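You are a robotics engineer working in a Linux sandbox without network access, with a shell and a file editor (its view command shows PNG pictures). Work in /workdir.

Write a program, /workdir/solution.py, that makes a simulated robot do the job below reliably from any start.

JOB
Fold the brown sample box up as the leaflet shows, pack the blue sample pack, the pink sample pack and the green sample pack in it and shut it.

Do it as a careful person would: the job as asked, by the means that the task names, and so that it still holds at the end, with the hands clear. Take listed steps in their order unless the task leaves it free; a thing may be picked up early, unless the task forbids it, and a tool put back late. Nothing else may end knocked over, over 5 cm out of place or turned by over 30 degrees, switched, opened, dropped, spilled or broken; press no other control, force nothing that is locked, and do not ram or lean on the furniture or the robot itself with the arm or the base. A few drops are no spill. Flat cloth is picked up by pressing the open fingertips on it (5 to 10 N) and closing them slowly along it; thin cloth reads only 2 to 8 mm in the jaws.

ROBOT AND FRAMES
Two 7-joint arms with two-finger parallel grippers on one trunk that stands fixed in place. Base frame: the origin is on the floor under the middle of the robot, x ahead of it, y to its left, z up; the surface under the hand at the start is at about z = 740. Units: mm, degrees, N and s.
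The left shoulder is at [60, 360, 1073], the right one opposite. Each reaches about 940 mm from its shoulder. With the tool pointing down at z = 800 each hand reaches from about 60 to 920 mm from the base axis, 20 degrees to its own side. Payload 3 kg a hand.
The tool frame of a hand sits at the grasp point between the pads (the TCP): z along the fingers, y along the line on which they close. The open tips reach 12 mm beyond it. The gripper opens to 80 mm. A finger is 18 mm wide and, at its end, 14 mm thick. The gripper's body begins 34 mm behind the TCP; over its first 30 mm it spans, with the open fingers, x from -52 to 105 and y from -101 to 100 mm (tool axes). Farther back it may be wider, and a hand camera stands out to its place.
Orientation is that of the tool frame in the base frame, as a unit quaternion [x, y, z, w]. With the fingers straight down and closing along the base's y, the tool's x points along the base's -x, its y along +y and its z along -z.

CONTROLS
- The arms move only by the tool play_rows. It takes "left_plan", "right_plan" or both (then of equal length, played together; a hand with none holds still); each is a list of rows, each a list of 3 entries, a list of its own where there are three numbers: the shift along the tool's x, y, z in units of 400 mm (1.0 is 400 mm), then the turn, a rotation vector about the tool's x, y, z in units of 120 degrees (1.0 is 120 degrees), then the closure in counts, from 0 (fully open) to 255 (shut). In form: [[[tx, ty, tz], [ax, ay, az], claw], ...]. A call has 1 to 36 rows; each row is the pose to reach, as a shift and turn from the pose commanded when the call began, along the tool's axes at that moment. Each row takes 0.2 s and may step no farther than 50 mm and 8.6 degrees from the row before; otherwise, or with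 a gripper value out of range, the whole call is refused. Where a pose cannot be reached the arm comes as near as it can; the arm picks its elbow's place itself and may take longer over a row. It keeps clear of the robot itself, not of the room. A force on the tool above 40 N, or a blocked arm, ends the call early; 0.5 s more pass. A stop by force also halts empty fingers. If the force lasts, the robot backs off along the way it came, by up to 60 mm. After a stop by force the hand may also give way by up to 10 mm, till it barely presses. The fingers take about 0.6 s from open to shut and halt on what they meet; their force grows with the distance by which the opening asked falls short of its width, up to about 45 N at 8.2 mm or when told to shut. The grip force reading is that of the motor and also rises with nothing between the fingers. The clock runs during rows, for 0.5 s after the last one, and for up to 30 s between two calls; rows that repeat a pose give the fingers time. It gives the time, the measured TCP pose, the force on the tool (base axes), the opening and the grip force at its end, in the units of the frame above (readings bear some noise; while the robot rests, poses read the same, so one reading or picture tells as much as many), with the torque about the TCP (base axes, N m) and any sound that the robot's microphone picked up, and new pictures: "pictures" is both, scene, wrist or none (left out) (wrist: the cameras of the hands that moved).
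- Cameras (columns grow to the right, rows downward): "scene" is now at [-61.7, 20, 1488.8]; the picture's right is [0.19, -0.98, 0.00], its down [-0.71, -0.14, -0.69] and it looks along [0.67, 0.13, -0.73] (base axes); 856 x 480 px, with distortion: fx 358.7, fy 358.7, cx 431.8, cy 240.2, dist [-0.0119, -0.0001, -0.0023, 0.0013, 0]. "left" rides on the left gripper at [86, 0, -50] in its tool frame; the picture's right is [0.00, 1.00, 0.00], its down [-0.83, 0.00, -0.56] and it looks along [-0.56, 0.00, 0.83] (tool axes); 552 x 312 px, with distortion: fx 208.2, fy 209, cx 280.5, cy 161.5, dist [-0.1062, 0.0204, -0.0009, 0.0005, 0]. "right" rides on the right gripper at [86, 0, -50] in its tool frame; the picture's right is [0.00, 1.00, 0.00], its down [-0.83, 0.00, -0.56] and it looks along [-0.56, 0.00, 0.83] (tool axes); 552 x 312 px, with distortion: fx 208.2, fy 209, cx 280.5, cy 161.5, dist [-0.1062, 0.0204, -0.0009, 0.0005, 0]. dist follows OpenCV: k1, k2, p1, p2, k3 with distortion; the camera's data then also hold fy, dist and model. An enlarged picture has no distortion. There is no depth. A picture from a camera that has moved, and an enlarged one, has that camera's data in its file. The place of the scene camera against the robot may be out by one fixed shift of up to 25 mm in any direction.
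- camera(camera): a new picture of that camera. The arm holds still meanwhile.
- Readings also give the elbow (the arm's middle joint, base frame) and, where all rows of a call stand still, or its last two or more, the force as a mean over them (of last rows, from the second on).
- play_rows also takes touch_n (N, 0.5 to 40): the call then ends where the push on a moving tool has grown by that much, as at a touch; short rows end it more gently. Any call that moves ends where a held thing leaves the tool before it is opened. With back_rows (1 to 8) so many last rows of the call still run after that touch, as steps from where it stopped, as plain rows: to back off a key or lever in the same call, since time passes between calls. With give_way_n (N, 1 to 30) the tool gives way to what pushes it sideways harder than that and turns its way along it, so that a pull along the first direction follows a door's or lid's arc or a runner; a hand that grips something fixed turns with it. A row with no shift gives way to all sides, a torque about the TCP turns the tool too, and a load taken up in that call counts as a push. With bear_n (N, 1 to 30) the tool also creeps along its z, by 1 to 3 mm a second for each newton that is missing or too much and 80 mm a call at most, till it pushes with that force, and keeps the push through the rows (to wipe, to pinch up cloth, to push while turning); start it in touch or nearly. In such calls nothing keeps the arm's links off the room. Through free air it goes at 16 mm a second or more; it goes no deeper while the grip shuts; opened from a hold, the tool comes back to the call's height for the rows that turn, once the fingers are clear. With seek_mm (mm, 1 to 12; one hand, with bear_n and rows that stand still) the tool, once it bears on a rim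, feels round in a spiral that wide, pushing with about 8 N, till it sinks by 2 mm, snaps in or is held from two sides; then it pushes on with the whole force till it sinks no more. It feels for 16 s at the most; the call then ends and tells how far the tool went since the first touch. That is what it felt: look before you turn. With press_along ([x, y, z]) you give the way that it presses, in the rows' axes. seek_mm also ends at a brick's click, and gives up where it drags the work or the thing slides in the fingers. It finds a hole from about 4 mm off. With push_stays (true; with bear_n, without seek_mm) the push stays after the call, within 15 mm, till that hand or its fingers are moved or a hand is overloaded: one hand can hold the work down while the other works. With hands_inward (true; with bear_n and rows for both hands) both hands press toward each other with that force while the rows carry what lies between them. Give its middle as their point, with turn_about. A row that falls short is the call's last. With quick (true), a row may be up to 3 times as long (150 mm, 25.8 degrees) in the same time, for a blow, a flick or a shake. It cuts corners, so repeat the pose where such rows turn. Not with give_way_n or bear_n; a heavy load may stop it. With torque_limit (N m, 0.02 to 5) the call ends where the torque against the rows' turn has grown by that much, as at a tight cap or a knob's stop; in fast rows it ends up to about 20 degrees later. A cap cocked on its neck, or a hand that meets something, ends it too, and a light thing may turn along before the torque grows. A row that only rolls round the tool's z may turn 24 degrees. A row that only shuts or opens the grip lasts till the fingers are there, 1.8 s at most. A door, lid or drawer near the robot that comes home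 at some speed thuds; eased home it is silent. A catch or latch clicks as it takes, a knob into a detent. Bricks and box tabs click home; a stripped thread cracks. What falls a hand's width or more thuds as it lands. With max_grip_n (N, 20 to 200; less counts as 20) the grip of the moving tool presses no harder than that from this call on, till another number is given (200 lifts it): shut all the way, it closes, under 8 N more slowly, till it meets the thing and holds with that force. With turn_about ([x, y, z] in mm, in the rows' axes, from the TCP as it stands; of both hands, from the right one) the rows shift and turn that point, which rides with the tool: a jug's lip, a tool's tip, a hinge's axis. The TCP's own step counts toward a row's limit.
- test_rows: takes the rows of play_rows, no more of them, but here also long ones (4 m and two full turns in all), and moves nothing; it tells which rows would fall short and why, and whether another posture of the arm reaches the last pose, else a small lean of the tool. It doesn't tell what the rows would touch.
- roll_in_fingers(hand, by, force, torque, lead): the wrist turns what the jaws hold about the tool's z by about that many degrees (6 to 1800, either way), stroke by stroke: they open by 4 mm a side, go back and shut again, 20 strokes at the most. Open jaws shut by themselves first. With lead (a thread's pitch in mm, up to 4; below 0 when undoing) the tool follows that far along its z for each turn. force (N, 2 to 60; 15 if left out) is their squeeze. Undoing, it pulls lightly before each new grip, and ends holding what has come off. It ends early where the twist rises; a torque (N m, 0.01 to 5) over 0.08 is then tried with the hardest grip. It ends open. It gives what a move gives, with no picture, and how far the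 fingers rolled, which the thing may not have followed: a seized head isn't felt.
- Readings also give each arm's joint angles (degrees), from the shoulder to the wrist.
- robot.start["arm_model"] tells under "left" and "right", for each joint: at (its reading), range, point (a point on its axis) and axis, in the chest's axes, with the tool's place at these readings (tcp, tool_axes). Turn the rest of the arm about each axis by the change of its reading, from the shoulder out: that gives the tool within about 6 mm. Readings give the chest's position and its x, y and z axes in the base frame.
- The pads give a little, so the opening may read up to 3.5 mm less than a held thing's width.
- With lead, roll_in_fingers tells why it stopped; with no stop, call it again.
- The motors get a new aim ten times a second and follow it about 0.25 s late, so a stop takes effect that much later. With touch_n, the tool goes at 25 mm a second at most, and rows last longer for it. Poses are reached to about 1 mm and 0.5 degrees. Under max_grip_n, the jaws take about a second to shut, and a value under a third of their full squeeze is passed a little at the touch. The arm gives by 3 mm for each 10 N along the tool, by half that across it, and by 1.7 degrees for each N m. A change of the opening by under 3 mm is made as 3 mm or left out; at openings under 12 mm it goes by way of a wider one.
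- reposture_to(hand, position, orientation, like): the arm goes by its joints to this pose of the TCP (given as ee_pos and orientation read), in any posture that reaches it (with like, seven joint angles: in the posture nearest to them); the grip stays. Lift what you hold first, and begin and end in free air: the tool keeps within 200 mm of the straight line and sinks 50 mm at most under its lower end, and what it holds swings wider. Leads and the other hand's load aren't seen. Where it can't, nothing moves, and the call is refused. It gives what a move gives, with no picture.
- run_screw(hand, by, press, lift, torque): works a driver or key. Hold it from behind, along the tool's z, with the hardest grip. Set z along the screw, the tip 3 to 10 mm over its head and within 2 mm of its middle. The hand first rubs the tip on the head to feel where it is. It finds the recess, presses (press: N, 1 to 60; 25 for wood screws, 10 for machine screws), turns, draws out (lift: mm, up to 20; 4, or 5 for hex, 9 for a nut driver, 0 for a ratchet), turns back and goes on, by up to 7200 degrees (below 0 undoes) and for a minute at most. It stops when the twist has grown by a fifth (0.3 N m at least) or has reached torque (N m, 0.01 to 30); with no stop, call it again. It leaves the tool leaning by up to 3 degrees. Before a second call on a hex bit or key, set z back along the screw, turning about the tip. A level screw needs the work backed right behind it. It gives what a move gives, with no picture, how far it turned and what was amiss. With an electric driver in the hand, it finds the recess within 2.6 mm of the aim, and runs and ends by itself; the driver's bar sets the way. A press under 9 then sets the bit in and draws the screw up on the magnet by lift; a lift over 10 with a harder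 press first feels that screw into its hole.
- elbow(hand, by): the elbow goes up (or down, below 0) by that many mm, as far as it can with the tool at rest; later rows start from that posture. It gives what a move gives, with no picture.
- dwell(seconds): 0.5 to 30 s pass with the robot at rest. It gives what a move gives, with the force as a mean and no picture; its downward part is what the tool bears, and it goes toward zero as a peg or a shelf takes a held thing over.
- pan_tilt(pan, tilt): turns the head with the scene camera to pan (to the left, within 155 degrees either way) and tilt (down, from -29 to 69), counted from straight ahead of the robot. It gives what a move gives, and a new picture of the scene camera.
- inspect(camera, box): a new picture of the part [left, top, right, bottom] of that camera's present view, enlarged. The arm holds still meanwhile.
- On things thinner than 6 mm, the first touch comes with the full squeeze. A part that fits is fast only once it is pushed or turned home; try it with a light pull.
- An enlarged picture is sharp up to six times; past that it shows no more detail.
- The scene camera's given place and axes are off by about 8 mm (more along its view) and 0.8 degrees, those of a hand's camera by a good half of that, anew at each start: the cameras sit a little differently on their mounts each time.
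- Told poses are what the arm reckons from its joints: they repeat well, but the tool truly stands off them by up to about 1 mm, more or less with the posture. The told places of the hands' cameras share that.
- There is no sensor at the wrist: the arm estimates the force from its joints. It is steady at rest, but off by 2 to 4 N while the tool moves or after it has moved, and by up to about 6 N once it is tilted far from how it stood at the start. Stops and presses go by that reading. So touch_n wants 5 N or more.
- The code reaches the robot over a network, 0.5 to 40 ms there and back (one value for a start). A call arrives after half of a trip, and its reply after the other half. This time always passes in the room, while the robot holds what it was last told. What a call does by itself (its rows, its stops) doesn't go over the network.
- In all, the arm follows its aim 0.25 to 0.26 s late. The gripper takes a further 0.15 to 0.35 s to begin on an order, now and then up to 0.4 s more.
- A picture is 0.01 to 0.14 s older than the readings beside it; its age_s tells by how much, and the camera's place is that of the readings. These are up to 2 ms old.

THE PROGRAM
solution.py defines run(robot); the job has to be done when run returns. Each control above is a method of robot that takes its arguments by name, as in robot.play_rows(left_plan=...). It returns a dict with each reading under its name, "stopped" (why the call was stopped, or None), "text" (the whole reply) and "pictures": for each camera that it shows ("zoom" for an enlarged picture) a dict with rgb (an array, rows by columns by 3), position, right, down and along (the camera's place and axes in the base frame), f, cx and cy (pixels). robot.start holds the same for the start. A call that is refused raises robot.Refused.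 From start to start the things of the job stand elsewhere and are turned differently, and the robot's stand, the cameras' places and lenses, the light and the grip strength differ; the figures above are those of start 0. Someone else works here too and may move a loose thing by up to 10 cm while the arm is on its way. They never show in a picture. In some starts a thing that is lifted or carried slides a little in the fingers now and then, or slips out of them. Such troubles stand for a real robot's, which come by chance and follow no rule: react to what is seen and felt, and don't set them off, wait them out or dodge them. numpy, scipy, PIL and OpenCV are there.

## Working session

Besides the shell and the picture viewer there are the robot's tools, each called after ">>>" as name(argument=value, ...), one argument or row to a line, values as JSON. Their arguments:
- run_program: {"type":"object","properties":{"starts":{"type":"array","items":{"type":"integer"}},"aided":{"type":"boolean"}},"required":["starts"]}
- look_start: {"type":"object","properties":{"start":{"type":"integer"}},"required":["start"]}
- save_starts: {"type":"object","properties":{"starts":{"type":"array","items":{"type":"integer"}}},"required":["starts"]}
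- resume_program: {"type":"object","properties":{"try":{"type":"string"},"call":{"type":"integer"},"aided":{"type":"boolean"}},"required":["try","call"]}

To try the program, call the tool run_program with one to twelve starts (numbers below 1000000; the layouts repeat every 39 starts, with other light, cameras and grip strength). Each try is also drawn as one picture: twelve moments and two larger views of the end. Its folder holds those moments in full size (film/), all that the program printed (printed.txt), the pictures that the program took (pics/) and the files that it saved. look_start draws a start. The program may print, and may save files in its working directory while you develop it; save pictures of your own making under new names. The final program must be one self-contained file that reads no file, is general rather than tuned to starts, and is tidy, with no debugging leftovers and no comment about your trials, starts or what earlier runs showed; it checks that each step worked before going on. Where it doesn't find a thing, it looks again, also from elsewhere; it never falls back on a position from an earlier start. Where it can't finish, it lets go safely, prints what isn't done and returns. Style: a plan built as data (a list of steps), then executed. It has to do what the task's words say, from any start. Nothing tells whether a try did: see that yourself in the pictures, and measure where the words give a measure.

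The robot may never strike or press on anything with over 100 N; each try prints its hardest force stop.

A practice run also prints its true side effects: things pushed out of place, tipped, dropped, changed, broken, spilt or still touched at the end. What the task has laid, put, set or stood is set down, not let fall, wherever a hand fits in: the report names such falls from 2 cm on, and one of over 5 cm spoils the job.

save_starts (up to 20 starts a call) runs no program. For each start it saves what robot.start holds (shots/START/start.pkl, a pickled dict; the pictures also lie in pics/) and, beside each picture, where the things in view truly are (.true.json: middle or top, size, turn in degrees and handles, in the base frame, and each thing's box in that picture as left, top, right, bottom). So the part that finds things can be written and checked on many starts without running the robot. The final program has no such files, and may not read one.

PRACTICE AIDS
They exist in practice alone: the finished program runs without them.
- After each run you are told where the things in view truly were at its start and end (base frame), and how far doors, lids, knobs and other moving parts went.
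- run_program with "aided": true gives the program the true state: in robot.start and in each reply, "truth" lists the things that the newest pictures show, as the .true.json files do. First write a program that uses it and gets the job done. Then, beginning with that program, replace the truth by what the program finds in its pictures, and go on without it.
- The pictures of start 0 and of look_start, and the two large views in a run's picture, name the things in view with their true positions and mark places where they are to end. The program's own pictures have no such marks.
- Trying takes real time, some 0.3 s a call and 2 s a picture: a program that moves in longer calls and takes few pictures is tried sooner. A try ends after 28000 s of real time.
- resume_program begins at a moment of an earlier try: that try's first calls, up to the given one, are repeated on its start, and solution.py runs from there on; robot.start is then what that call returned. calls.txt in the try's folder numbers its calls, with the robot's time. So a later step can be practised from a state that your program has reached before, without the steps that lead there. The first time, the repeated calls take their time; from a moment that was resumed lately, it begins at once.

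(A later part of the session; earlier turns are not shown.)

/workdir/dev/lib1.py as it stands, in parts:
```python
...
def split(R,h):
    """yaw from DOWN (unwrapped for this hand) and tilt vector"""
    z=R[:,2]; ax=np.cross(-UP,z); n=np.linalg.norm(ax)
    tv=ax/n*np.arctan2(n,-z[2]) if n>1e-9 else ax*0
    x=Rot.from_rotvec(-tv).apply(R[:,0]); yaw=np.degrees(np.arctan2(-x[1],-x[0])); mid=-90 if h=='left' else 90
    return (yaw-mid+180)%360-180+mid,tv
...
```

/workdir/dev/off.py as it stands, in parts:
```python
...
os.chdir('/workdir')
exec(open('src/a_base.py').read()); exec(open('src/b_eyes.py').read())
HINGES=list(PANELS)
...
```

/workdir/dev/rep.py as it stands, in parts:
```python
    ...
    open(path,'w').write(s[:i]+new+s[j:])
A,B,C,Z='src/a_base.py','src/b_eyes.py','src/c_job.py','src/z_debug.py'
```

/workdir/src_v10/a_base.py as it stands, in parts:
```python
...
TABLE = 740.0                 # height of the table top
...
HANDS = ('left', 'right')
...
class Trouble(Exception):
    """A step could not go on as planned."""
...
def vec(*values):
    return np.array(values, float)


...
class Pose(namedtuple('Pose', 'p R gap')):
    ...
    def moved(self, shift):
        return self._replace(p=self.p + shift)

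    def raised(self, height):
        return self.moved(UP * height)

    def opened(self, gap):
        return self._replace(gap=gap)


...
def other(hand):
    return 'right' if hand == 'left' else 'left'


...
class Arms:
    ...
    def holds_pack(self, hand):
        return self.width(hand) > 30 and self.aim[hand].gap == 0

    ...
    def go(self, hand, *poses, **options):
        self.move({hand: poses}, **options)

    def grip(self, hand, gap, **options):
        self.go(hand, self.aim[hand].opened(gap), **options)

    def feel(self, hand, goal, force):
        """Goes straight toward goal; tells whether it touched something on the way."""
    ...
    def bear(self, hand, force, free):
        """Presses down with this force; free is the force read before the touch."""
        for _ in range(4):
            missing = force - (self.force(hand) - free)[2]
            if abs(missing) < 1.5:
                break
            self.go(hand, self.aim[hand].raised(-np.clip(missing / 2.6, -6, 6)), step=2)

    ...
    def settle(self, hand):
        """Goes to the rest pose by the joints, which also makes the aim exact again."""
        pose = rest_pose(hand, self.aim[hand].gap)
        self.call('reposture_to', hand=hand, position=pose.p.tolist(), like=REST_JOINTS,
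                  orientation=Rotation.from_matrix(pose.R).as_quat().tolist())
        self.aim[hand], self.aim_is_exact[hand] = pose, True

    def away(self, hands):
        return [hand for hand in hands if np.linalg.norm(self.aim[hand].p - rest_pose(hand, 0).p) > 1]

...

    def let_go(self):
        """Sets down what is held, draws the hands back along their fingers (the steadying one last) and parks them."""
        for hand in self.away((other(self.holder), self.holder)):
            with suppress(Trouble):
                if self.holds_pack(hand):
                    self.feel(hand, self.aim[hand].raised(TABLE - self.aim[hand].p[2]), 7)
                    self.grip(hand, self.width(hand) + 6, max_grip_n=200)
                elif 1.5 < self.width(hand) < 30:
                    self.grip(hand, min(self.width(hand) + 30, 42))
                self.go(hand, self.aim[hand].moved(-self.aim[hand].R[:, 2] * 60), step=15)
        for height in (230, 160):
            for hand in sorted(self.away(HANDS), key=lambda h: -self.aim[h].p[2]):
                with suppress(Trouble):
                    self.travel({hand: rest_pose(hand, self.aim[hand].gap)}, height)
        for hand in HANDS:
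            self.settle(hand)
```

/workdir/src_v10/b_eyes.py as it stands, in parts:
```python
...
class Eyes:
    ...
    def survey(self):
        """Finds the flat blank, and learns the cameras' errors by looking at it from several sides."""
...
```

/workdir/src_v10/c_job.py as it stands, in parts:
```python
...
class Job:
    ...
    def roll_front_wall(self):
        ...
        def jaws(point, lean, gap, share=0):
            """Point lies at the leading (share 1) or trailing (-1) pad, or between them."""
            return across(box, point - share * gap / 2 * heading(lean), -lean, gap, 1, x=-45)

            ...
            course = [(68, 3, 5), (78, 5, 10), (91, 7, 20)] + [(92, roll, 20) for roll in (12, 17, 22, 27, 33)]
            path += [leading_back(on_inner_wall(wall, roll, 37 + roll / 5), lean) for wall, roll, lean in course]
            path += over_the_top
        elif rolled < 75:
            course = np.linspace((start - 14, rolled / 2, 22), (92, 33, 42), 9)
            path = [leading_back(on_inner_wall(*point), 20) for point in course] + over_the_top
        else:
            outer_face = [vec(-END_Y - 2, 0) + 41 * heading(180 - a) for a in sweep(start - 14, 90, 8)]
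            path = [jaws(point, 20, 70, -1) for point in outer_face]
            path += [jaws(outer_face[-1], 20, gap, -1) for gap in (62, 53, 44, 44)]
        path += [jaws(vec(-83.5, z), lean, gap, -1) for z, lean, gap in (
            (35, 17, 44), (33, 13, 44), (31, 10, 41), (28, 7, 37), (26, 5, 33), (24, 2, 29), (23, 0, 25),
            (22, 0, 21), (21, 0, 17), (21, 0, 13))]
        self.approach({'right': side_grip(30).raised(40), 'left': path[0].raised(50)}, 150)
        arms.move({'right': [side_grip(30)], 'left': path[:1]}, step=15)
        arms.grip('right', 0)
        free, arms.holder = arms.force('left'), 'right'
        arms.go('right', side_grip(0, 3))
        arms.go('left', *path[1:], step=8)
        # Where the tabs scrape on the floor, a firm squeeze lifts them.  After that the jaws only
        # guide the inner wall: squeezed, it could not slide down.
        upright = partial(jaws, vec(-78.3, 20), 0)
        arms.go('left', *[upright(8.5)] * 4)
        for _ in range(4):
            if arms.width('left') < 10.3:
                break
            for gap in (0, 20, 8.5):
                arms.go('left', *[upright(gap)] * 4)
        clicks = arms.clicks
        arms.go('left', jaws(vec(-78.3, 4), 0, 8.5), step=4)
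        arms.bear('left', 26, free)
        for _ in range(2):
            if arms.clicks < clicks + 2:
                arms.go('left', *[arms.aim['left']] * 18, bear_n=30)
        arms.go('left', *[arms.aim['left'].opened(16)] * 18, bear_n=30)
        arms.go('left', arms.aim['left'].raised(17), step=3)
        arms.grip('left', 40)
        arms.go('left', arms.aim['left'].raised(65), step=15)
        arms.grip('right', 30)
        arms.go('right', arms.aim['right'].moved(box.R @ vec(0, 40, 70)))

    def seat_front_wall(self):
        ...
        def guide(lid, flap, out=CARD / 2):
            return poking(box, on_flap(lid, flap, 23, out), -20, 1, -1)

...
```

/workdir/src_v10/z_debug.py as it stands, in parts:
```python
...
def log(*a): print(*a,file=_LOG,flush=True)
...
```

```bash
cd /workdir && cut -c1-260 runs/122_start4055/log.txt
```

```text
edge 486 left 400 station 570 -40 box(649,-147,142)   b(188,-242,9,20) p(54,-382,9,-71) g(251,-146,9,-47) err(-1.2,0.8,0.1) 
25 t40 clear the packs off the work place 
43 t66 clear the packs off the work place #2 <- box(649,-147,142)  err(-1.2,0.8,0.1)  b(188,-242,9,20) p(54,-382,9,-71) g(318,-240,9,-52)
    ok box(649,-147,142)   b(260,-287,9,-52) p(54,-382,9,-71) g(318,-240,9,-52) err(-1.2,0.8,0.1) 
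61 t89 fold the near side up 
   ! 71 stopped in row 2 (right hand): the force on the tool passed its limit  : 1, the hardest at 40 N
   TROUBLE stopped in row 2 (right hand): the force on the tool passed its limit at 40 N (the readings are from after the stop); the commanded pose is now the measured one
79 t115 fold the near side up #2 <- box(651,-149,142)  err(-1.2,0.9,-0.2) 
    ok box(652,-149,141) NS78  err(-1.4,0.2,0.6) 
97 t152 lay the blank square 
    ok box(570,-39,180) NS78  err(-1.8,0.4,0.3) 
107 t168 fold the far side up 
    ok box(569,-40,179) NS78 FS79  err(-1.9,0.0,0.3) 
125 t206 fold the front ears in 
   ! 131 stopped in row 1 (right hand): the force on the tool passed its limit  : 2, the hardest at 40 N
   TROUBLE stopped in row 1 (right hand): the force on the tool passed its limit at 40 N (the readings are from after the stop); the commanded pose is now the measured one
140 t227 fold the front ears in #2 <- box(567,-40,179) NS78 FS79 err(-1.4,-0.1,0.7) 
   ! 145 stopped in row 1 (right hand): the force on the tool passed its limit  : 3, the hardest at 40 N
   TROUBLE stopped in row 1 (right hand): the force on the tool passed its limit at 40 N (the readings are from after the stop); the commanded pose is now the measured one
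154 t248 fold the front ears in #3 <- box(566,-40,180) NS78 FS79 err(-1.5,0.2,0.1) 
    ok box(565,-40,180) NS78 FS78 NFE78 FFE78  err(-1.9,0.4,0.6) 
177 t295 fold the back ears in 
    ok box(564,-40,180) NS79 FS79 NFE78 FFE78 NBE79 FBE78  err(-2.0,0.0,0.1) 
201 t342 lift the front wall 
    ok box(564,-40,180) NS78 FS78 NFE78 FFE78 NBE79 FBE78 FW22  err(-1.6,0.0,0.1) 
214 t365 roll the inner wall over 
      215 L[-44.5 -226.4 88.0] f[0.6 -0.6 1.6] w44.2 g0 R[94.0 52.9 76.9] f[0.3 -0.1 -0.1] w30.0 g0 box(564,-40,180) NS78 FS78 NFE78 FFE78 NBE79 FBE78 FW22
      217 L[-45.0 -226.5 38.1] f[0.7 0.4 1.0] w44.2 g0 R[94.0 53.4 36.4] f[-0.6 0.9 -0.5] w30.0 g0 box(564,-40,180) NS78 FS78 NFE78 FFE78 NBE79 FBE78 FW22
      218 R[93.8 53.2 36.8] f[-1.1 0.6 0.6] w2.7 g25 box(562,-39,180) NS87 FS78 NFE78 FFE78 NBE79 FBE78 FW22
      219 R[93.6 53.1 36.3] f[1.7 1.9 7.5] w2.7 g25 box(562,-39,180,t1) NS88 FS78 NFE78 FFE78 NBE79 FBE78 FW19
      220 L[-45.6 -65.2 55.0] f[-0.9 -1.5 6.6] w44.5 g1 box(565,-43,178) NS88 FS88 NFE96 FFE100 NBE79 FBE78 FW91 WT78 IW14
      221 L[-44.5 -74.0 36.3] f[1.1 4.4 7.2] w16.6 g11 box(564,-42,179) NS88 FS89 NFE90 FFE90 NBE79 FBE78 FW89 WT84 IW80
      222 L[-44.5 -74.1 36.4] f[3.2 3.4 9.5] w15.1 g25 box(564,-42,179) NS88 FS89 NFE90 FFE90 NBE79 FBE78 FW90 WT79 IW87
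      223 L[-44.5 -74.2 36.4] f[3.3 3.2 9.9] w15.0 g25 box(564,-42,179) NS88 FS88 NFE91 FFE90 NBE79 FBE78 FW90 WT79 IW88
      224 L[-43.6 -74.2 37.9] f[1.7 1.0 0.2] w20.7 g2 box(563,-40,179) NS88 FS88 NFE89 FFE89 NBE79 FBE78 FW88 WT71 IW86
      225 L[-45.4 -75.8 37.5] f[1.5 -3.0 2.5] w12.1 g12 box(564,-42,179) NS88 FS88 NFE90 FFE90 NBE79 FBE78 FW90 WT72 IW101
      226 L[-45.4 -76.8 37.4] f[-0.4 -2.8 1.7] w9.6 g25 box(564,-42,179) NS88 FS88 NFE90 FFE90 NBE79 FBE78 FW90 WT70 IW108
      227 L[-44.8 -75.8 38.6] f[1.3 1.3 1.1] w20.9 g1 box(563,-40,179) NS88 FS88 NFE89 FFE89 NBE79 FBE78 FW88 WT65 IW94
      228 L[-45.8 -77.9 37.7] f[2.5 -2.9 1.9] w10.1 g6 box(564,-41,179) NS88 FS88 NFE90 FFE90 NBE79 FBE78 FW90 WT69 IW109
      229 L[-46.4 -78.3 20.1] f[1.4 -2.2 11.5] w10.4 g7 box(563,-40,180) NS88 FS88 NFE90 FFE90 NBE79 FBE78 FW90 WT69 IW109
      230 L[-46.3 -78.4 18.3] f[3.3 -3.3 19.0] w10.3 g6 box(563,-40,180) NS88 FS88 NFE90 FFE90 NBE79 FBE78 FW90 WT69 IW109
      231 L[-46.3 -78.3 18.2] f[6.0 -5.2 25.7] w10.3 g6 box(563,-40,180) NS88 FS88 NFE90 FFE90 NBE79 FBE78 FW90 WT69 IW109
      232 L[-46.5 -78.1 18.2] f[4.9 -5.4 29.5] w10.3 g6 box(563,-40,179) NS88 FS88 NFE90 FFE90 NBE79 FBE78 FW90 WT70 IW109
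      233 L[-46.6 -77.9 18.2] f[5.0 -5.1 29.4] w10.3 g7 box(563,-40,179) NS88 FS88 NFE90 FFE90 NBE79 FBE78 FW90 WT70 IW109
      234 L[-46.9 -76.7 18.2] f[6.0 -4.9 29.4] w16.2 g0 box(563,-41,179) NS88 FS88 NFE91 FFE91 NBE79 FBE78 FW90 WT69 IW109
      235 L[-45.0 -78.1 21.9] f[0.9 0.7 -0.7] w14.2 g2 box(563,-39,180,t1) NS88 FS88 NFE90 FFE90 NBE79 FBE78 FW89 WT69 IW105
      236 L[-45.2 -77.9 22.8] f[-0.7 0.8 0.8] w40.4 g1 box(563,-39,180) NS88 FS88 NFE89 FFE89 NBE79 FBE78 FW88 WT65 IW92
      237 L[-44.8 -78.8 86.6] f[-0.2 0.2 -1.5] w40.2 g0 box(563,-39,180,t3) NS90 FS81 NFE88 FFE80 NBE79 FBE78 FW52 WT44 IW64
      238 R[92.9 52.3 35.2] f[-1.1 0.4 -0.2] w29.6 g0 box(563,-39,180) NS80 FS80 NFE80 FFE80 NBE79 FBE78 FW52 WT43 IW64
      239 R[93.0 93.3 102.8] f[-1.4 0.1 -2.2] w29.6 g0 box(563,-39,180) NS80 FS80 NFE80 FFE80 NBE79 FBE78 FW52 WT43 IW64
      240 L[92.1 -540.7 187.6] f[1.3 0.3 -0.2] w40.2 g0 R[93.4 460.0 189.9] f[-0.3 0.9 -0.2] w29.6 g0 box(563,-39,180) NS80 FS80 NFE80 FFE80 NBE79 FBE78 FW52 WT43 IW64
243 t424 roll the inner wall over #2 <- box(563,-39,180) NS80 FS80 NFE80 FFE80 NBE79 FBE78 FW52 WT43 IW64 err(-1.4,0.5,0.1) 
      244 L[-45.1 -86.9 98.0] f[0.3 -0.4 0.6] w70.2 g0 R[93.8 52.9 76.7] f[-0.1 0.8 -0.6] w29.6 g0 box(563,-39,180) NS80 FS80 NFE80 FFE80 NBE79 FBE78 FW52 WT43 IW64
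      246 L[-45.3 -87.5 48.0] f[0.0 0.2 1.6] w70.2 g0 R[93.3 53.1 36.7] f[-0.3 -0.1 0.3] w29.6 g0 box(563,-39,180) NS80 FS80 NFE80 FFE80 NBE79 FBE78 FW52 WT43 IW64
      247 R[93.1 53.2 36.8] f[-1.0 0.0 0.4] w2.7 g25 box(562,-39,180) NS87 FS80 NFE85 FFE79 NBE79 FBE78 FW51 WT43 IW64
      248 R[93.3 53.3 35.5] f[-0.4 -0.8 4.3] w2.7 g25 box(562,-39,180,t4) NS91 FS80 NFE88 FFE79 NBE79 FBE78 FW51 WT43 IW64
      249 L[-45.5 -69.4 42.6] f[-0.2 12.0 17.2] w46.0 g25 box(562,-36,181) NS86 FS86 NFE89 FFE89 NBE79 FBE78 FW83 WT17 IW106
      250 L[-45.5 -69.7 42.6] f[0.1 13.4 18.8] w45.9 g24 box(562,-36,181) NS87 FS87 NFE89 FFE89 NBE79 FBE78 FW82 WT17 IW106
      251 L[-45.5 -70.1 42.7] f[0.4 12.8 19.3] w45.9 g25 box(562,-36,181) NS87 FS87 NFE89 FFE89 NBE79 FBE78 FW82 WT17 IW106
      252 L[-45.2 -69.6 43.7] f[-0.1 -0.1 0.2] w45.8 g24 box(562,-36,181) NS87 FS87 NFE89 FFE89 NBE79 FBE78 FW82 WT15 IW109
      253 L[-45.2 -69.6 43.7] f[0.0 0.2 0.3] w45.6 g24 box(562,-36,181) NS87 FS87 NFE89 FFE89 NBE79 FBE78 FW82 WT15 IW109
      254 L[-45.2 -69.6 43.7] f[0.0 0.3 0.4] w45.6 g24 box(562,-36,181) NS87 FS87 NFE89 FFE89 NBE79 FBE78 FW82 WT15 IW109
      255 L[-45.2 -69.6 43.8] f[0.1 0.2 0.4] w45.6 g24 box(562,-36,181) NS87 FS87 NFE89 FFE89 NBE79 FBE78 FW82 WT15 IW109
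      256 L[-45.2 -69.6 43.8] f[0.2 0.3 0.3] w45.6 g23 box(562,-37,181) NS87 FS87 NFE89 FFE89 NBE79 FBE78 FW82 WT15 IW109
      257 L[-45.2 -69.6 43.8] f[0.1 0.3 0.4] w45.6 g23 box(562,-37,181) NS87 FS87 NFE89 FFE89 NBE79 FBE78 FW82 WT15 IW109
      258 L[-45.1 -69.6 43.8] f[0.2 0.4 0.5] w45.6 g23 box(562,-37,181) NS87 FS87 NFE89 FFE89 NBE79 FBE78 FW82 WT15 IW109
      259 L[-45.1 -69.6 43.8] f[0.2 0.3 0.5] w45.6 g24 box(562,-37,181) NS87 FS87 NFE89 FFE89 NBE79 FBE78 FW82 WT15 IW109
      260 L[-45.1 -69.6 43.8] f[0.2 0.3 0.5] w45.6 g23 box(562,-37,181) NS87 FS87 NFE89 FFE89 NBE79 FBE78 FW82 WT15 IW109
      261 L[-45.1 -69.6 43.8] f[0.2 0.4 0.6] w45.6 g23 box(562,-37,181) NS87 FS87 NFE89 FFE89 NBE79 FBE78 FW82 WT15 IW109
      262 L[-45.1 -69.6 43.8] f[0.3 0.5 0.5] w45.5 g24 box(562,-37,181) NS87 FS87 NFE89 FFE89 NBE79 FBE78 FW82 WT15 IW109
   ! 263 stopped in row 4 (left hand): the force on the tool passed its limit a : 4, the hardest at 47 N
      263 L[-46.3 -69.8 42.5] f[0.9 0.2 4.7] w45.2 g23 box(563,-36,181) NS88 FS88 NFE89 FFE89 NBE79 FBE78 FW82 WT14 IW111
   TROUBLE stopped in row 4 (left hand): the force on the tool passed its limit at 47 N (the readings are from after the stop); the commanded pose is now the measured one
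      264 L[-42.8 -67.6 97.7] f[4.6 3.0 -7.5] w46.0 g25 box(565,-30,180,t16) NS90 FS88 NFE89 FFE88 NBE80 FBE78 FW74 WT12 IW106 BW14
      265 R[88.1 50.2 44.7] f[-0.1 0.7 -0.8] w32.8 g0 box(567,-31,180,t13) NS88 FS88 NFE88 FFE88 NBE79 FBE78 FW75 WT12 IW109 BW5
      266 R[95.2 67.7 94.0] f[0.3 0.1 -0.6] w32.8 g0 box(567,-31,180,t13) NS89 FS89 NFE88 FFE88 NBE79 FBE78 FW75 WT12 IW109 BW5
      267 L[91.5 -539.1 188.4] f[0.6 -0.7 -0.2] w45.9 g24 box(422,534,89,t31) NS88 FS88 NFE86 FFE86 NBE27 FBE77 FW60 WT10 IW108 BW-3 L-3
      268 R[93.0 461.9 189.3] f[-1.0 -0.3 -1.3] w32.8 g0 box(422,534,89,t31) NS88 FS88 NFE87 FFE87 NBE27 FBE77 FW60 WT10 IW108 BW-3 L-3
    ok box(422,534,90,t31) NS88 FS88 NFE87 FFE87 NBE27 FBE77 FW60 WT10 IW108 BW-3 L-2  err(15.3,66.0,29.1) TIP-31 NS-10 FS-9 NFE-8 FFE-8 NBE+54 FW+30 WT-50 IW-139 BW+34
272 t476 NEED# clear the packs off the work place <- box(422,534,90,t31) NS88 FS88 NFE87 FFE87 NBE27 FBE77 FW60 WT10 IW108 BW-3 L-2 err(15.3,66.0,29.1) TIP-31 NS-10 FS-9 NFE-8 FFE-8 NBE+54 FW+30 BW+34 b(-295,-199,9,0) p(-347,-420,9,-19) g(-296,-124,9,0)
   ! 273 heard: thud, thud
   FAILED with the box is nowhere to be seen
   FAILED with the box is nowhere to be seen
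end 295
```

View /workdir/runs/122_start4055/film.png

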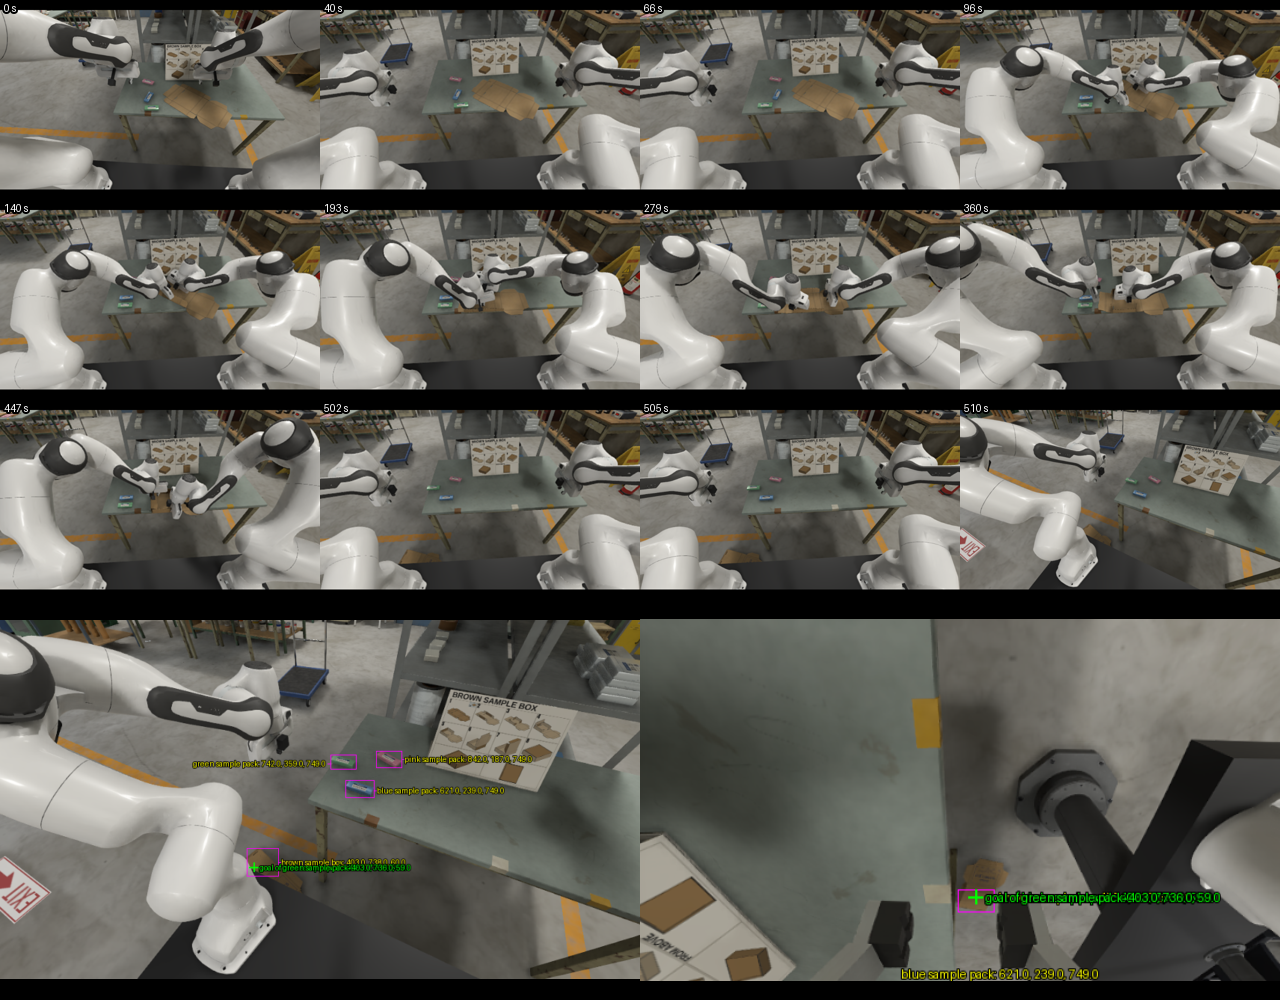

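```bash
cd /workdir && for f in $(grep -l "roll the inner" runs/*/log.txt | tail -150); do awk -v f=$f '/roll the inner wall over/{p=1} /click the tabs|press the back/{p=0} p&&/ L\[/{n++} END{if(n>5) print f,n}' $f; done | tail -30; echo; grep -c "roll the inner wall over #2" runs/1*/log.txt | grep -v ":0"; ls runs | tail -3
```

```text
runs/103_start70/log.txt 21
runs/103_start72/log.txt 15
runs/103_start73/log.txt 15
runs/103_start74/log.txt 15
runs/103_start75/log.txt 20
runs/105_start2007/log.txt 15
runs/105_start2010/log.txt 14
runs/105_start2012/log.txt 17
runs/105_start2014/log.txt 18
runs/105_start2017/log.txt 18
runs/105_start2021/log.txt 18
runs/105_start2026/log.txt 18
runs/105_start2027/log.txt 19
runs/105_start2029/log.txt 26
runs/105_start2030/log.txt 21
runs/105_start2032/log.txt 18
runs/105_start2034/log.txt 17
runs/109_start2040/log.txt 18
runs/109_start2042/log.txt 15
runs/109_start2043/log.txt 16
runs/109_start2045/log.txt 17
runs/109_start2047/log.txt 21
runs/109_start2050/log.txt 19
runs/109_start2052/log.txt 15
runs/109_start2054/log.txt 14
runs/109_start2057/log.txt 25
runs/109_start2075/log.txt 18
runs/109_start2076/log.txt 15
runs/109_start2078/log.txt 17
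runs/122_start4055/log.txt 40

runs/100_start49/log.txt:1
runs/103_start63/log.txt:1
runs/122_start4055/log.txt:1
121_start4061
121_start4071
122_start4055
```

```bash
cd /workdir && python3 - <<'E'
import glob,re
# how many calls each roll took in the clean batches, from calls.txt
for d in sorted(glob.glob('runs/11[28]_*')+glob.glob('runs/12[01]_*')):
    L=[l.split() for l in open(d+'/calls.txt')]
    cams=[i for i,l in enumerate(L) if l[-1]=='camera']
    out=[]
    for a,b in zip(cams,cams[1:]):
        seg=L[a:b]; ts=[float(l[1]) for l in seg]; dt=[y-x for x,y in zip(ts,ts[1:])]
        k=[i for i,x in enumerate(dt) if 7.3<x<8.3 and seg[i+1][-1]=='play_rows' and i in(5,6,7)]
        if k and any(4.0<x<4.7 for x in dt[k[0]+3:]): out.append((b-a,round(ts[-1]-ts[0])))
    print(d[5:],out)
E
```

```text
112_start3003 [(24, 46)]
112_start3006 [(26, 50)]
112_start3008 [(29, 54)]
112_start3010 [(26, 51)]
112_start3013 [(29, 55)]
112_start3016 [(23, 45)]
112_start3019 [(28, 52)]
112_start3034 [(25, 50)]
112_start3036 [(26, 50)]
112_start3037 [(26, 49)]
112_start3038 [(29, 55)]
112_start3039 [(34, 65)]
118_start4018 [(27, 52)]
118_start4019 [(23, 45)]
118_start4021 [(26, 50)]
118_start4023 [(25, 50)]
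118_start4025 [(25, 52)]
118_start4026 [(22, 43)]
118_start4028 [(24, 46)]
118_start4029 [(26, 51)]
118_start4031 [(23, 46)]
118_start4032 [(30, 61)]
118_start4034 [(29, 55)]
118_start4035 [(23, 46)]
120_start4036 [(23, 45)]
120_start4037 [(25, 50)]
120_start4038 [(23, 45)]
120_start4039 [(26, 51)]
120_start4040 [(23, 46)]
120_start4041 [(27, 54)]
120_start4042 [(36, 70)]
120_start4043 [(26, 54)]
120_start4044 [(26, 52)]
120_start4045 [(26, 52)]
120_start4046 [(25, 47)]
120_start4047 [(26, 53)]
121_start4048 []
121_start4049 [(25, 49)]
121_start4050 []
121_start4051 [(27, 50)]
121_start4052 [(25, 49)]
121_start4053 [(26, 50)]
121_start4054 [(25, 51)]
121_start4055 [(34, 66)]
121_start4056 [(25, 48)]
121_start4059 [(25, 50)]
121_start4061 [(25, 49)]
121_start4071 [(25, 48)]
```

```bash
cd /workdir && cat > dev/rolls.py <<'E'
import glob,re,sys
for f in sorted(sum([glob.glob(f'runs/{a}/log.txt') for a in sys.argv[1:]],[])):
    L=open(f).read().split('\n'); p=False; o=[]; g=0
    for l in L:
        if 'roll the inner wall over' in l and not l.startswith(' '): p=True; o.append('||')
        elif p and re.match(r'\d+ t\d+ ',l) and 'tabs' not in l: p=False
        if not p: continue
        m=re.search(r'R\[.*w2\.\d g(\d+)',l)
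        if m: g=int(m[1])
        if 'heard' in l: o.append('<'+'C'*l.count('click')+'>')
        if 'TROUBLE' in l: o.append('TROUBLE')
        m=re.search(r'\d+ L\[(\S+) (\S+) (\S+)\] f\[(\S+) (\S+) (\S+)\] w(\S+) g(\d+).*FW(\d+) WT(\d+) IW(\d+)',l)
        if m and float(m[3])<60 and float(m[7])<39: o.append(f"{m[7]}{'v' if float(m[3])<30 else ''}:{m[10]}/{int(m[10])+int(m[11])}")
        if l.startswith('    ok') or 'FAILED' in l: o.append(l.split()[0]+' '+' '.join(re.findall(r'(?:FW|WT|IW)\d+',l)))
    print(f[5:-8],'g',g,' '.join(o))
E
python3 dev/rolls.py '105_*' '109_*' '103_start63' '100_start49' '122_*'
```

```text
100_start49 g 37 || TROUBLE || TROUBLE || TROUBLE || 16.1:85/164 14.3:80/166 14.3:79/166 20.3:71/156 11.5:72/173 10.1:70/176 20.6:65/156 9.8:69/178 10.1v:69/178 9.4v:72/180 9.4v:77/180 <CC> 9.4v:80/180 16.4v:88/179 16.4v:88/179 ok FW89 WT88 IW91
103_start63 g 40 || 13.9:75/170 11.7:70/173 9.0:70/180 20.2:61/157 8.8:65/180 8.6:64/179 TROUBLE 38.9:55/147 || 27.5:24/133 19.6:34/147 8.6:54/177 20.7:53/155 9.5:57/176 9.2:62/179 9.4v:63/179 9.5v:66/179 9.7v:68/179 10.3v:76/179 <CC> 10.1v:80/180 16.0v:87/180 16.0v:86/179 ok FW89 WT86 IW93
105_start2007 g 43 || 12.8:72/173 13.2:72/173 10.0:70/179 9.6v:70/180 9.6v:72/180 9.6v:77/180 <CC> 9.6v:81/181 16.4v:88/179 16.4v:88/179 ok FW89 WT88 IW91
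105_start2010 g 38 || 14.2:74/170 9.6:69/179 9.6v:69/180 9.9v:73/180 10.2v:75/179 <CC> 10.2v:80/179 16.2v:88/180 16.2v:88/180 ok FW89 WT88 IW92
105_start2012 g 22 || 15.4:79/167 13.3:74/170 13.1:73/170 20.4:66/158 9.4:69/179 9.4v:74/180 9.7v:77/180 <CC> 10.0v:80/179 10.0v:80/179 16.0v:88/179 16.0v:88/179 ok FW89 WT88 IW91
105_start2014 g 24 || 14.8:76/169 12.7:71/172 9.1:70/180 20.5:65/165 9.6:67/179 9.4v:68/179 9.6v:73/180 9.9v:75/179 10.1v:77/179 <CC> 10.1v:80/179 16.1v:88/179 16.1v:88/179 ok FW89 WT88 IW91
105_start2017 g 21 || 14.2:74/170 11.5:69/175 9.0:70/180 20.8:64/164 9.2:67/180 9.2v:67/180 9.2v:68/180 9.2v:70/180 9.2v:72/180 <CC> 9.5v:80/180 16.5v:88/179 16.5v:88/180 ok FW89 WT88 IW92
105_start2021 g 27 || 14.4:75/170 12.2:72/174 9.0:69/180 20.5:64/163 9.7:65/178 9.7v:67/180 10.1v:70/180 10.1v:73/179 10.4v:76/179 <CC> 10.4v:80/179 16.6v:88/179 16.6v:88/179 ok FW89 WT88 IW91
105_start2026 g 29 || 14.9:77/169 11.2:70/175 9.0:70/180 20.5:66/164 9.3:69/180 9.3v:71/180 9.6v:74/180 9.6v:78/180 9.9v:79/179 <CC> 9.6v:81/180 15.8v:88/179 15.8v:88/179 ok FW89 WT88 IW91
105_start2027 g 32 || 14.0:75/171 11.9:71/173 8.9:70/180 20.5:64/164 9.2:67/180 9.2v:67/180 9.2v:67/180 9.2v:68/180 9.2v:69/180 9.2v:73/181 9.2v:75/180 <CC> 16.2v:88/180 16.2v:88/180 ok FW89 WT88 IW92
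105_start2029 g 21 || 16.6:83/165 15.2:78/166 15.0:78/168 19.3:72/160 12.4:72/172 10.8:70/175 20.0:66/162 10.8:69/176 9.2:70/180 20.7:65/159 10.8:68/176 9.2:69/180 20.7:65/160 10.3:68/177 9.7v:72/180 9.9v:76/180 10.1v:80/179 <CC> 10.3v:80/179 16.3v:88/179 16.3v:88/179 ok FW89 WT88 IW91
105_start2030 g 23 || 14.5:75/170 11.7:70/175 9.2:70/180 20.7:64/163 10.3:65/177 9.0:66/180 20.5:61/163 9.9:63/178 9.7v:66/180 10.1v:70/179 10.1v:72/179 10.3v:73/179 <CC> 10.6v:80/179 16.6v:88/180 16.6v:88/180 ok FW89 WT88 IW92
105_start2032 g 24 || 15.3:77/168 12.6:71/171 11.6:69/174 20.7:65/161 9.5:68/178 9.5v:70/179 9.9v:74/179 <CC> 10.5v:80/179 10.5v:80/179 10.5v:80/179 16.3v:88/179 16.3v:88/179 ok FW89 WT88 IW91
105_start2034 g 40 || 14.0:75/171 11.2:70/176 9.0:70/180 20.2:63/161 9.7:65/178 9.4v:65/179 9.7v:69/179 10.1v:73/179 <CC> 10.4v:80/179 16.2v:88/180 16.2v:88/180 ok FW89 WT88 IW92
109_start2040 g 37 || 14.5:77/169 12.9:74/171 9.0:70/181 20.2:62/159 10.1:66/177 9.7v:67/179 9.9v:70/179 10.3v:73/178 10.3v:75/179 <CC> 10.3v:81/179 16.3v:88/180 16.3v:88/180 ok FW89 WT88 IW92
109_start2042 g 42 || 14.3:75/169 9.8:70/178 9.1v:73/180 9.1v:73/180 9.1v:73/180 9.1v:74/180 9.1v:74/180 <CC> 16.1v:87/179 16.1v:87/179 ok FW89 WT87 IW92
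109_start2043 g 23 || 14.7:76/170 12.2:70/173 9.0:70/180 20.6:64/163 9.2:66/179 9.2v:71/180 9.2v:72/180 <CC> 9.4v:80/180 15.5v:88/179 15.5v:88/179 ok FW89 WT88 IW91
109_start2045 g 43 || 13.2:67/172 13.0:68/173 9.4:69/179 9.4v:70/180 9.4v:73/180 9.6v:76/180 9.6v:77/180 9.6v:79/180 <CC> 9.6v:82/181 15.6v:88/179 15.6v:88/179 ok FW89 WT88 IW91
109_start2047 g 24 || 15.5:79/167 13.7:74/170 11.1:70/175 20.5:64/160 10.7:67/176 9.1:68/180 20.5:64/162 9.6:66/179 9.4v:68/179 9.8v:71/179 10.1v:75/179 10.3v:78/179 <CC> 10.1v:80/179 16.2v:88/179 16.2v:88/179 ok FW89 WT88 IW91
109_start2050 g 39 || 13.8:74/171 11.7:70/174 9.0:70/180 20.1:62/160 9.9:64/178 9.6v:64/179 9.9v:69/179 10.2v:70/178 10.2v:72/179 10.5v:77/179 <CC> 10.2v:80/179 16.2v:88/180 16.2v:88/180 ok FW89 WT88 IW92
109_start2052 g 36 || 14.4:74/170 9.9:70/178 9.5v:72/180 9.5v:74/181 9.5v:75/180 9.5v:78/180 <CC> 9.5v:81/180 15.6v:88/180 15.6v:88/180 ok FW89 WT88 IW92
109_start2054 g 38 || 13.9:74/170 9.3:70/180 9.3v:70/180 9.5v:73/180 9.7v:76/180 <CC> 9.6v:81/181 15.6v:88/180 15.6v:88/180 ok FW89 WT88 IW92
109_start2057 g 37 || 15.0:78/168 11.1:69/175 9.0:70/180 20.2:63/158 10.4:67/177 9.2:70/180 20.2:63/159 10.4:66/177 8.8:67/180 20.2:61/161 9.9:64/178 9.5v:67/180 10.0v:71/179 10.4v:74/179 10.4v:75/179 10.4v:78/180 <CC> 10.4v:80/179 16.3v:88/179 16.3v:88/179 ok FW89 WT88 IW92
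109_start2075 g 42 || 14.4:74/170 11.8:69/173 8.7:70/180 20.1:64/164 9.5:67/179 9.5v:67/179 9.9v:70/179 9.9v:73/179 9.9v:74/179 <CC> 10.3v:80/179 16.3v:88/180 16.3v:88/180 ok FW89 WT87 IW92
109_start2076 g 43 || 12.8:73/172 9.9:70/178 9.5v:70/180 9.5v:71/180 9.5v:73/180 9.5v:75/180 <CC> 9.7v:80/179 15.6v:87/179 15.6v:87/179 ok FW89 WT87 IW92
109_start2078 g 26 || 14.0:68/171 12.9:68/173 12.9:68/173 9.1:69/180 9.4v:70/180 9.1v:70/180 9.4v:72/180 9.4v:73/180 <CC> 9.4v:80/180 16.4v:88/179 16.4v:88/179 ok FW89 WT88 IW91
122_start4055 g 25 || 16.6:84/164 15.1:79/166 15.0:79/167 20.7:71/157 12.1:72/173 9.6:70/178 20.9:65/159 10.1:69/178 10.4v:69/178 10.3v:69/178 10.3v:69/178 10.3v:70/179 10.3v:70/179 16.2v:69/178 14.2v:69/174 || TROUBLE ok FW60 WT10 IW108
```

```bash
cd /workdir && python3 - <<'E'
def sub(f,a,b):
    s=open(f).read(); assert s.count(a)==1,(f,a,s.count(a)); open(f,'w').write(s.replace(a,b))
A,C='src/a_base.py','src/c_job.py'
sub(A,'''    def let_go(self):
        """Sets down what is held, draws the hands back along their fingers (the steadying one last) and parks them."""
        for hand in self.away((other(self.holder), self.holder)):
            with suppress(Trouble):
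                if self.holds_pack(hand):
                    self.feel(hand, self.aim[hand].raised(TABLE - self.aim[hand].p[2]), 7)
                    self.grip(hand, self.width(hand) + 6, max_grip_n=200)
                elif 1.5 < self.width(hand) < 30:
                    self.grip(hand, min(self.width(hand) + 30, 42))
                self.go(hand, self.aim[hand].moved(-self.aim[hand].R[:, 2] * 60), step=15)
''','''    def release(self, hand):
        """Sets a held pack down, and opens jaws that are closed on anything else."""
        width = self.width(hand)
        if self.holds_pack(hand):
            self.feel(hand, self.aim[hand].raised(TABLE - self.aim[hand].p[2]), 7)
            self.grip(hand, width + 6, max_grip_n=200)
        elif 1.5 < width < 30 or width > self.aim[hand].gap + 1.5:
            self.grip(hand, np.clip(42, width + 12, width + 30))

    def let_go(self):
        """Frees the hands, draws them back along their fingers (the steadying one last) and parks them."""
        for hand in self.away((other(self.holder), self.holder)):
            for _ in range(3):
                with suppress(Trouble):
                    self.release(hand)
                    self.go(hand, self.aim[hand].moved(-self.aim[hand].R[:, 2] * 60), step=15)
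                    break
''')
sub(C,'''            path = [jaws(point, 20, 70, -1) for point in outer_face]
            path += [jaws(outer_face[-1], 20, gap, -1) for gap in (62, 53, 44, 44)]
''','''            leans = np.linspace(20, 36, len(outer_face))      # the leading finger passes over the free edge
            path = [jaws(point, lean, 70, -1) for point, lean in zip(outer_face, leans)]
            course = ((36, 62), (36, 53), (36, 44), (36, 44), (32, 44), (28, 44), (24, 44), (20, 44))
            path += [jaws(outer_face[-1], lean, gap, -1) for lean, gap in course]
''')
sub(C,'''        # Where the tabs scrape on the floor, a firm squeeze lifts them.  After that the jaws only
        # guide the inner wall: squeezed, it could not slide down.
        upright = partial(jaws, vec(-78.3, 20), 0)
        arms.go('left', *[upright(8.5)] * 4)
        for _ in range(4):
            if arms.width('left') < 10.3:
                break
            for gap in (0, 20, 8.5):
                arms.go('left', *[upright(gap)] * 4)
        clicks = arms.clicks
        arms.go('left', jaws(vec(-78.3, 4), 0, 8.5), step=4)
        arms.bear('left', 26, free)
        for _ in range(2):
            if arms.clicks < clicks + 2:
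                arms.go('left', *[arms.aim['left']] * 18, bear_n=30)
        arms.go('left', *[arms.aim['left'].opened(16)] * 18, bear_n=30)
        arms.go('left', arms.aim['left'].raised(17), step=3)
        arms.grip('left', 40)
        arms.go('left', arms.aim['left'].raised(65), step=15)
        arms.grip('right', 30)
        arms.go('right', arms.aim['right'].moved(box.R @ vec(0, 40, 70)))
''','''        if arms.width('left') > 28:
            raise Trouble('the inner wall has jammed between the fingers')
        self.drive_tabs_in(jaws(vec(-78.3, 20), 0, 8.5), free)
        arms.grip('left', 40)
        arms.go('left', arms.aim['left'].raised(65), step=15)
        arms.grip('right', 30)
        arms.go('right', arms.aim['right'].moved(box.R @ vec(0, 40, 70)))

    def drive_tabs_in(self, guide, free):
        """Where the tabs scrape on the floor, firm squeezes take them on to their slots.  While the palm presses,
        the jaws only guide the inner wall: squeezed, it could not slide down."""
        arms, clicks = self.arms, self.arms.clicks
        for widest in WIDEST:
            arms.go('left', *[guide] * 4)
            for _ in range(4):
                if arms.width('left') < widest:
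                    break
                for gap in (0, 20, guide.gap):
                    arms.go('left', *[guide.opened(gap)] * 4)
            arms.go('left', guide.raised(-16), step=4)
            arms.bear('left', 26, free)
            for _ in range(2):
                if arms.clicks < clicks + 2:
                    arms.go('left', *[arms.aim['left']] * 18, bear_n=30)
            arms.go('left', *[arms.aim['left'].opened(16)] * 18, bear_n=30)
            arms.go('left', arms.aim['left'].raised(17), step=3)
            if arms.clicks > clicks:
                break
''')
sub(C,'''        for hand in HANDS:
            self.arms.settle(hand)
        self.eyes.survey()
''','''        try:
            for hand in HANDS:
                self.arms.settle(hand)
        except Trouble:
            self.arms.let_go()      # where the joints find no way, rows do
        self.eyes.survey()
''')
E
./mr 122_start4055 214 'roll the inner' "WIDEST=(10.3,9.8,9.8,9.8); UNTIL='press the back ears'"; sed -n 208,216p runs/122_start4055/calls.txt
```

```text
state of call 214
208 353.7 s play_rows
209 358.7 s play_rows
210 360.4 s play_rows
211 361.5 s play_rows
212 365.3 s play_rows
213 365.3 s camera
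214 366.0 s inspect
215 370.3 s play_rows
216 370.3 s inspect
```

>>> resume_program(
  try="122_start4055",
  call=214,
  aided=true,
)

```text
start 4055: the program ran to its end; ended at 424 s after 33 calls; force stops 3, the hardest at 40 N; side effects: none; picture: runs/123_start4055/film.png
truly, at the start (base frame, mm): brown sample box middle [649.0, -147.0, 741.0], turned 142.0 degrees; blue sample pack middle [650.0, 159.0, 749.0], turned -18.0 degrees; brown sample box inside top [648.0, -148.0, 743.0], turned 142.0 degrees; pink sample pack middle [842.0, 187.0, 749.0], turned -109.0 degrees; green sample pack middle [541.0, 123.0, 749.0], turned -85.0 degrees; brown sample box back wall middle [583.0, -230.0, 741.0], turned to -0.0 degrees (shut 90.0, open 0.0); brown sample box lid middle [521.0, -309.0, 741.0], turned to -0.0 degrees (shut 90.0, open 0.0); brown sample box right back ear middle [493.0, -158.0, 741.0], turned to 0.0 degrees (shut 90.0, open 0.0); brown sample box right lid wing middle [436.0, -246.0, 741.0], turned to 0.0 degrees (shut 90.0, open 0.0); brown sample box left back ear middle [674.0, -301.0, 741.0], turned to 0.0 degrees (shut 90.0, open 0.0); brown sample box right side middle [558.0, -75.0, 741.0], turned to 0.0 degrees (shut 90.0, open 0.0); brown sample box left lid wing middle [602.0, -377.0, 741.0], turned to 0.0 degrees (shut 90.0, open 0.0); brown sample box lid flap middle [462.0, -384.0, 741.0], turned to 0.0 degrees (shut 90.0, open 0.0); brown sample box left side middle [740.0, -218.0, 741.0], turned to 0.0 degrees (shut 90.0, open 0.0); brown sample box front wall middle [714.0, -64.0, 741.0], turned to -0.0 degrees (shut 90.0, open 0.0); brown sample box right front ear middle [624.0, 9.0, 741.0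], turned to -0.0 degrees (shut 90.0, open 0.0)
truly, at the end (base frame, mm): brown sample box middle [562.0, -40.0, 741.0], turned 180.0 degrees; blue sample pack middle [621.0, 239.0, 749.0], turned -90.0 degrees; brown sample box inside top [562.0, -42.0, 743.0], turned 180.0 degrees; pink sample pack middle [842.0, 187.0, 749.0], turned -109.0 degrees; green sample pack middle [546.0, 238.0, 749.0], turned -90.0 degrees; brown sample box lid flap middle [561.0, -342.0, 742.0], turned to 0.2 degrees (shut 90.0, open 0.0); brown sample box right lid wing middle [456.0, -249.0, 741.0], turned to -0.0 degrees (shut 90.0, open 0.0); brown sample box lid middle [561.0, -246.0, 742.0], turned to -0.0 degrees (shut 90.0, open 0.0); brown sample box left lid wing middle [667.0, -250.0, 742.0], turned to 0.3 degrees (shut 90.0, open 0.0); brown sample box back wall middle [561.0, -146.0, 742.0], turned to 0.0 degrees (shut 90.0, open 0.0); brown sample box right back ear middle [496.0, -123.0, 766.0], turned to 79.1 degrees (shut 90.0, open 0.0); brown sample box left back ear middle [627.0, -124.0, 766.0], turned to 77.9 degrees (shut 90.0, open 0.0)
truly, parts that move: brown sample box back wall turns from 90 (shut) to 0 (open) degrees: -0 at the start, -0.6 to 0.2 on the way, 0 at the end; brown sample box lid turns from 90 (shut) to 0 (open) degrees: -0 at the start, -0.2 to 0.2 on the way, -0 at the end; brown sample box right back ear turns from 90 (shut) to 0 (open) degrees: 0 at the start, -4.6 to 137.4 on the way, 79.1 at the end; brown sample box right lid wing turns from 90 (shut) to 0 (open) degrees: 0 at the start, 0 to 0 on the way, -0 at the end; brown sample box left back ear turns from 90 (shut) to 0 (open) degrees: 0 at the start, -7.7 to 135.7 on the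 way, 77.9 at the end; brown sample box right side turns from 90 (shut) to 0 (open) degrees: 0 at the start, 0 to 136.8 on the way, 89.1 at the end; brown sample box left lid wing turns from 90 (shut) to 0 (open) degrees: 0 at the start, 0 to 0.3 on the way, 0.3 at the end; brown sample box lid flap turns from 90 (shut) to 0 (open) degrees: 0 at the start, 0 to 0.2 on the way, 0.2 at the end
Not done: press the back ears in; raise the back wall; fold the near wing up; fold the far wing up; fold the flap up; set the tray down; set the tray well on the table; press the tabs home; pack the blue pack; pack the pink pack; make room for the green pack; pack the green pack; leave room for the wings; shut the lid
```

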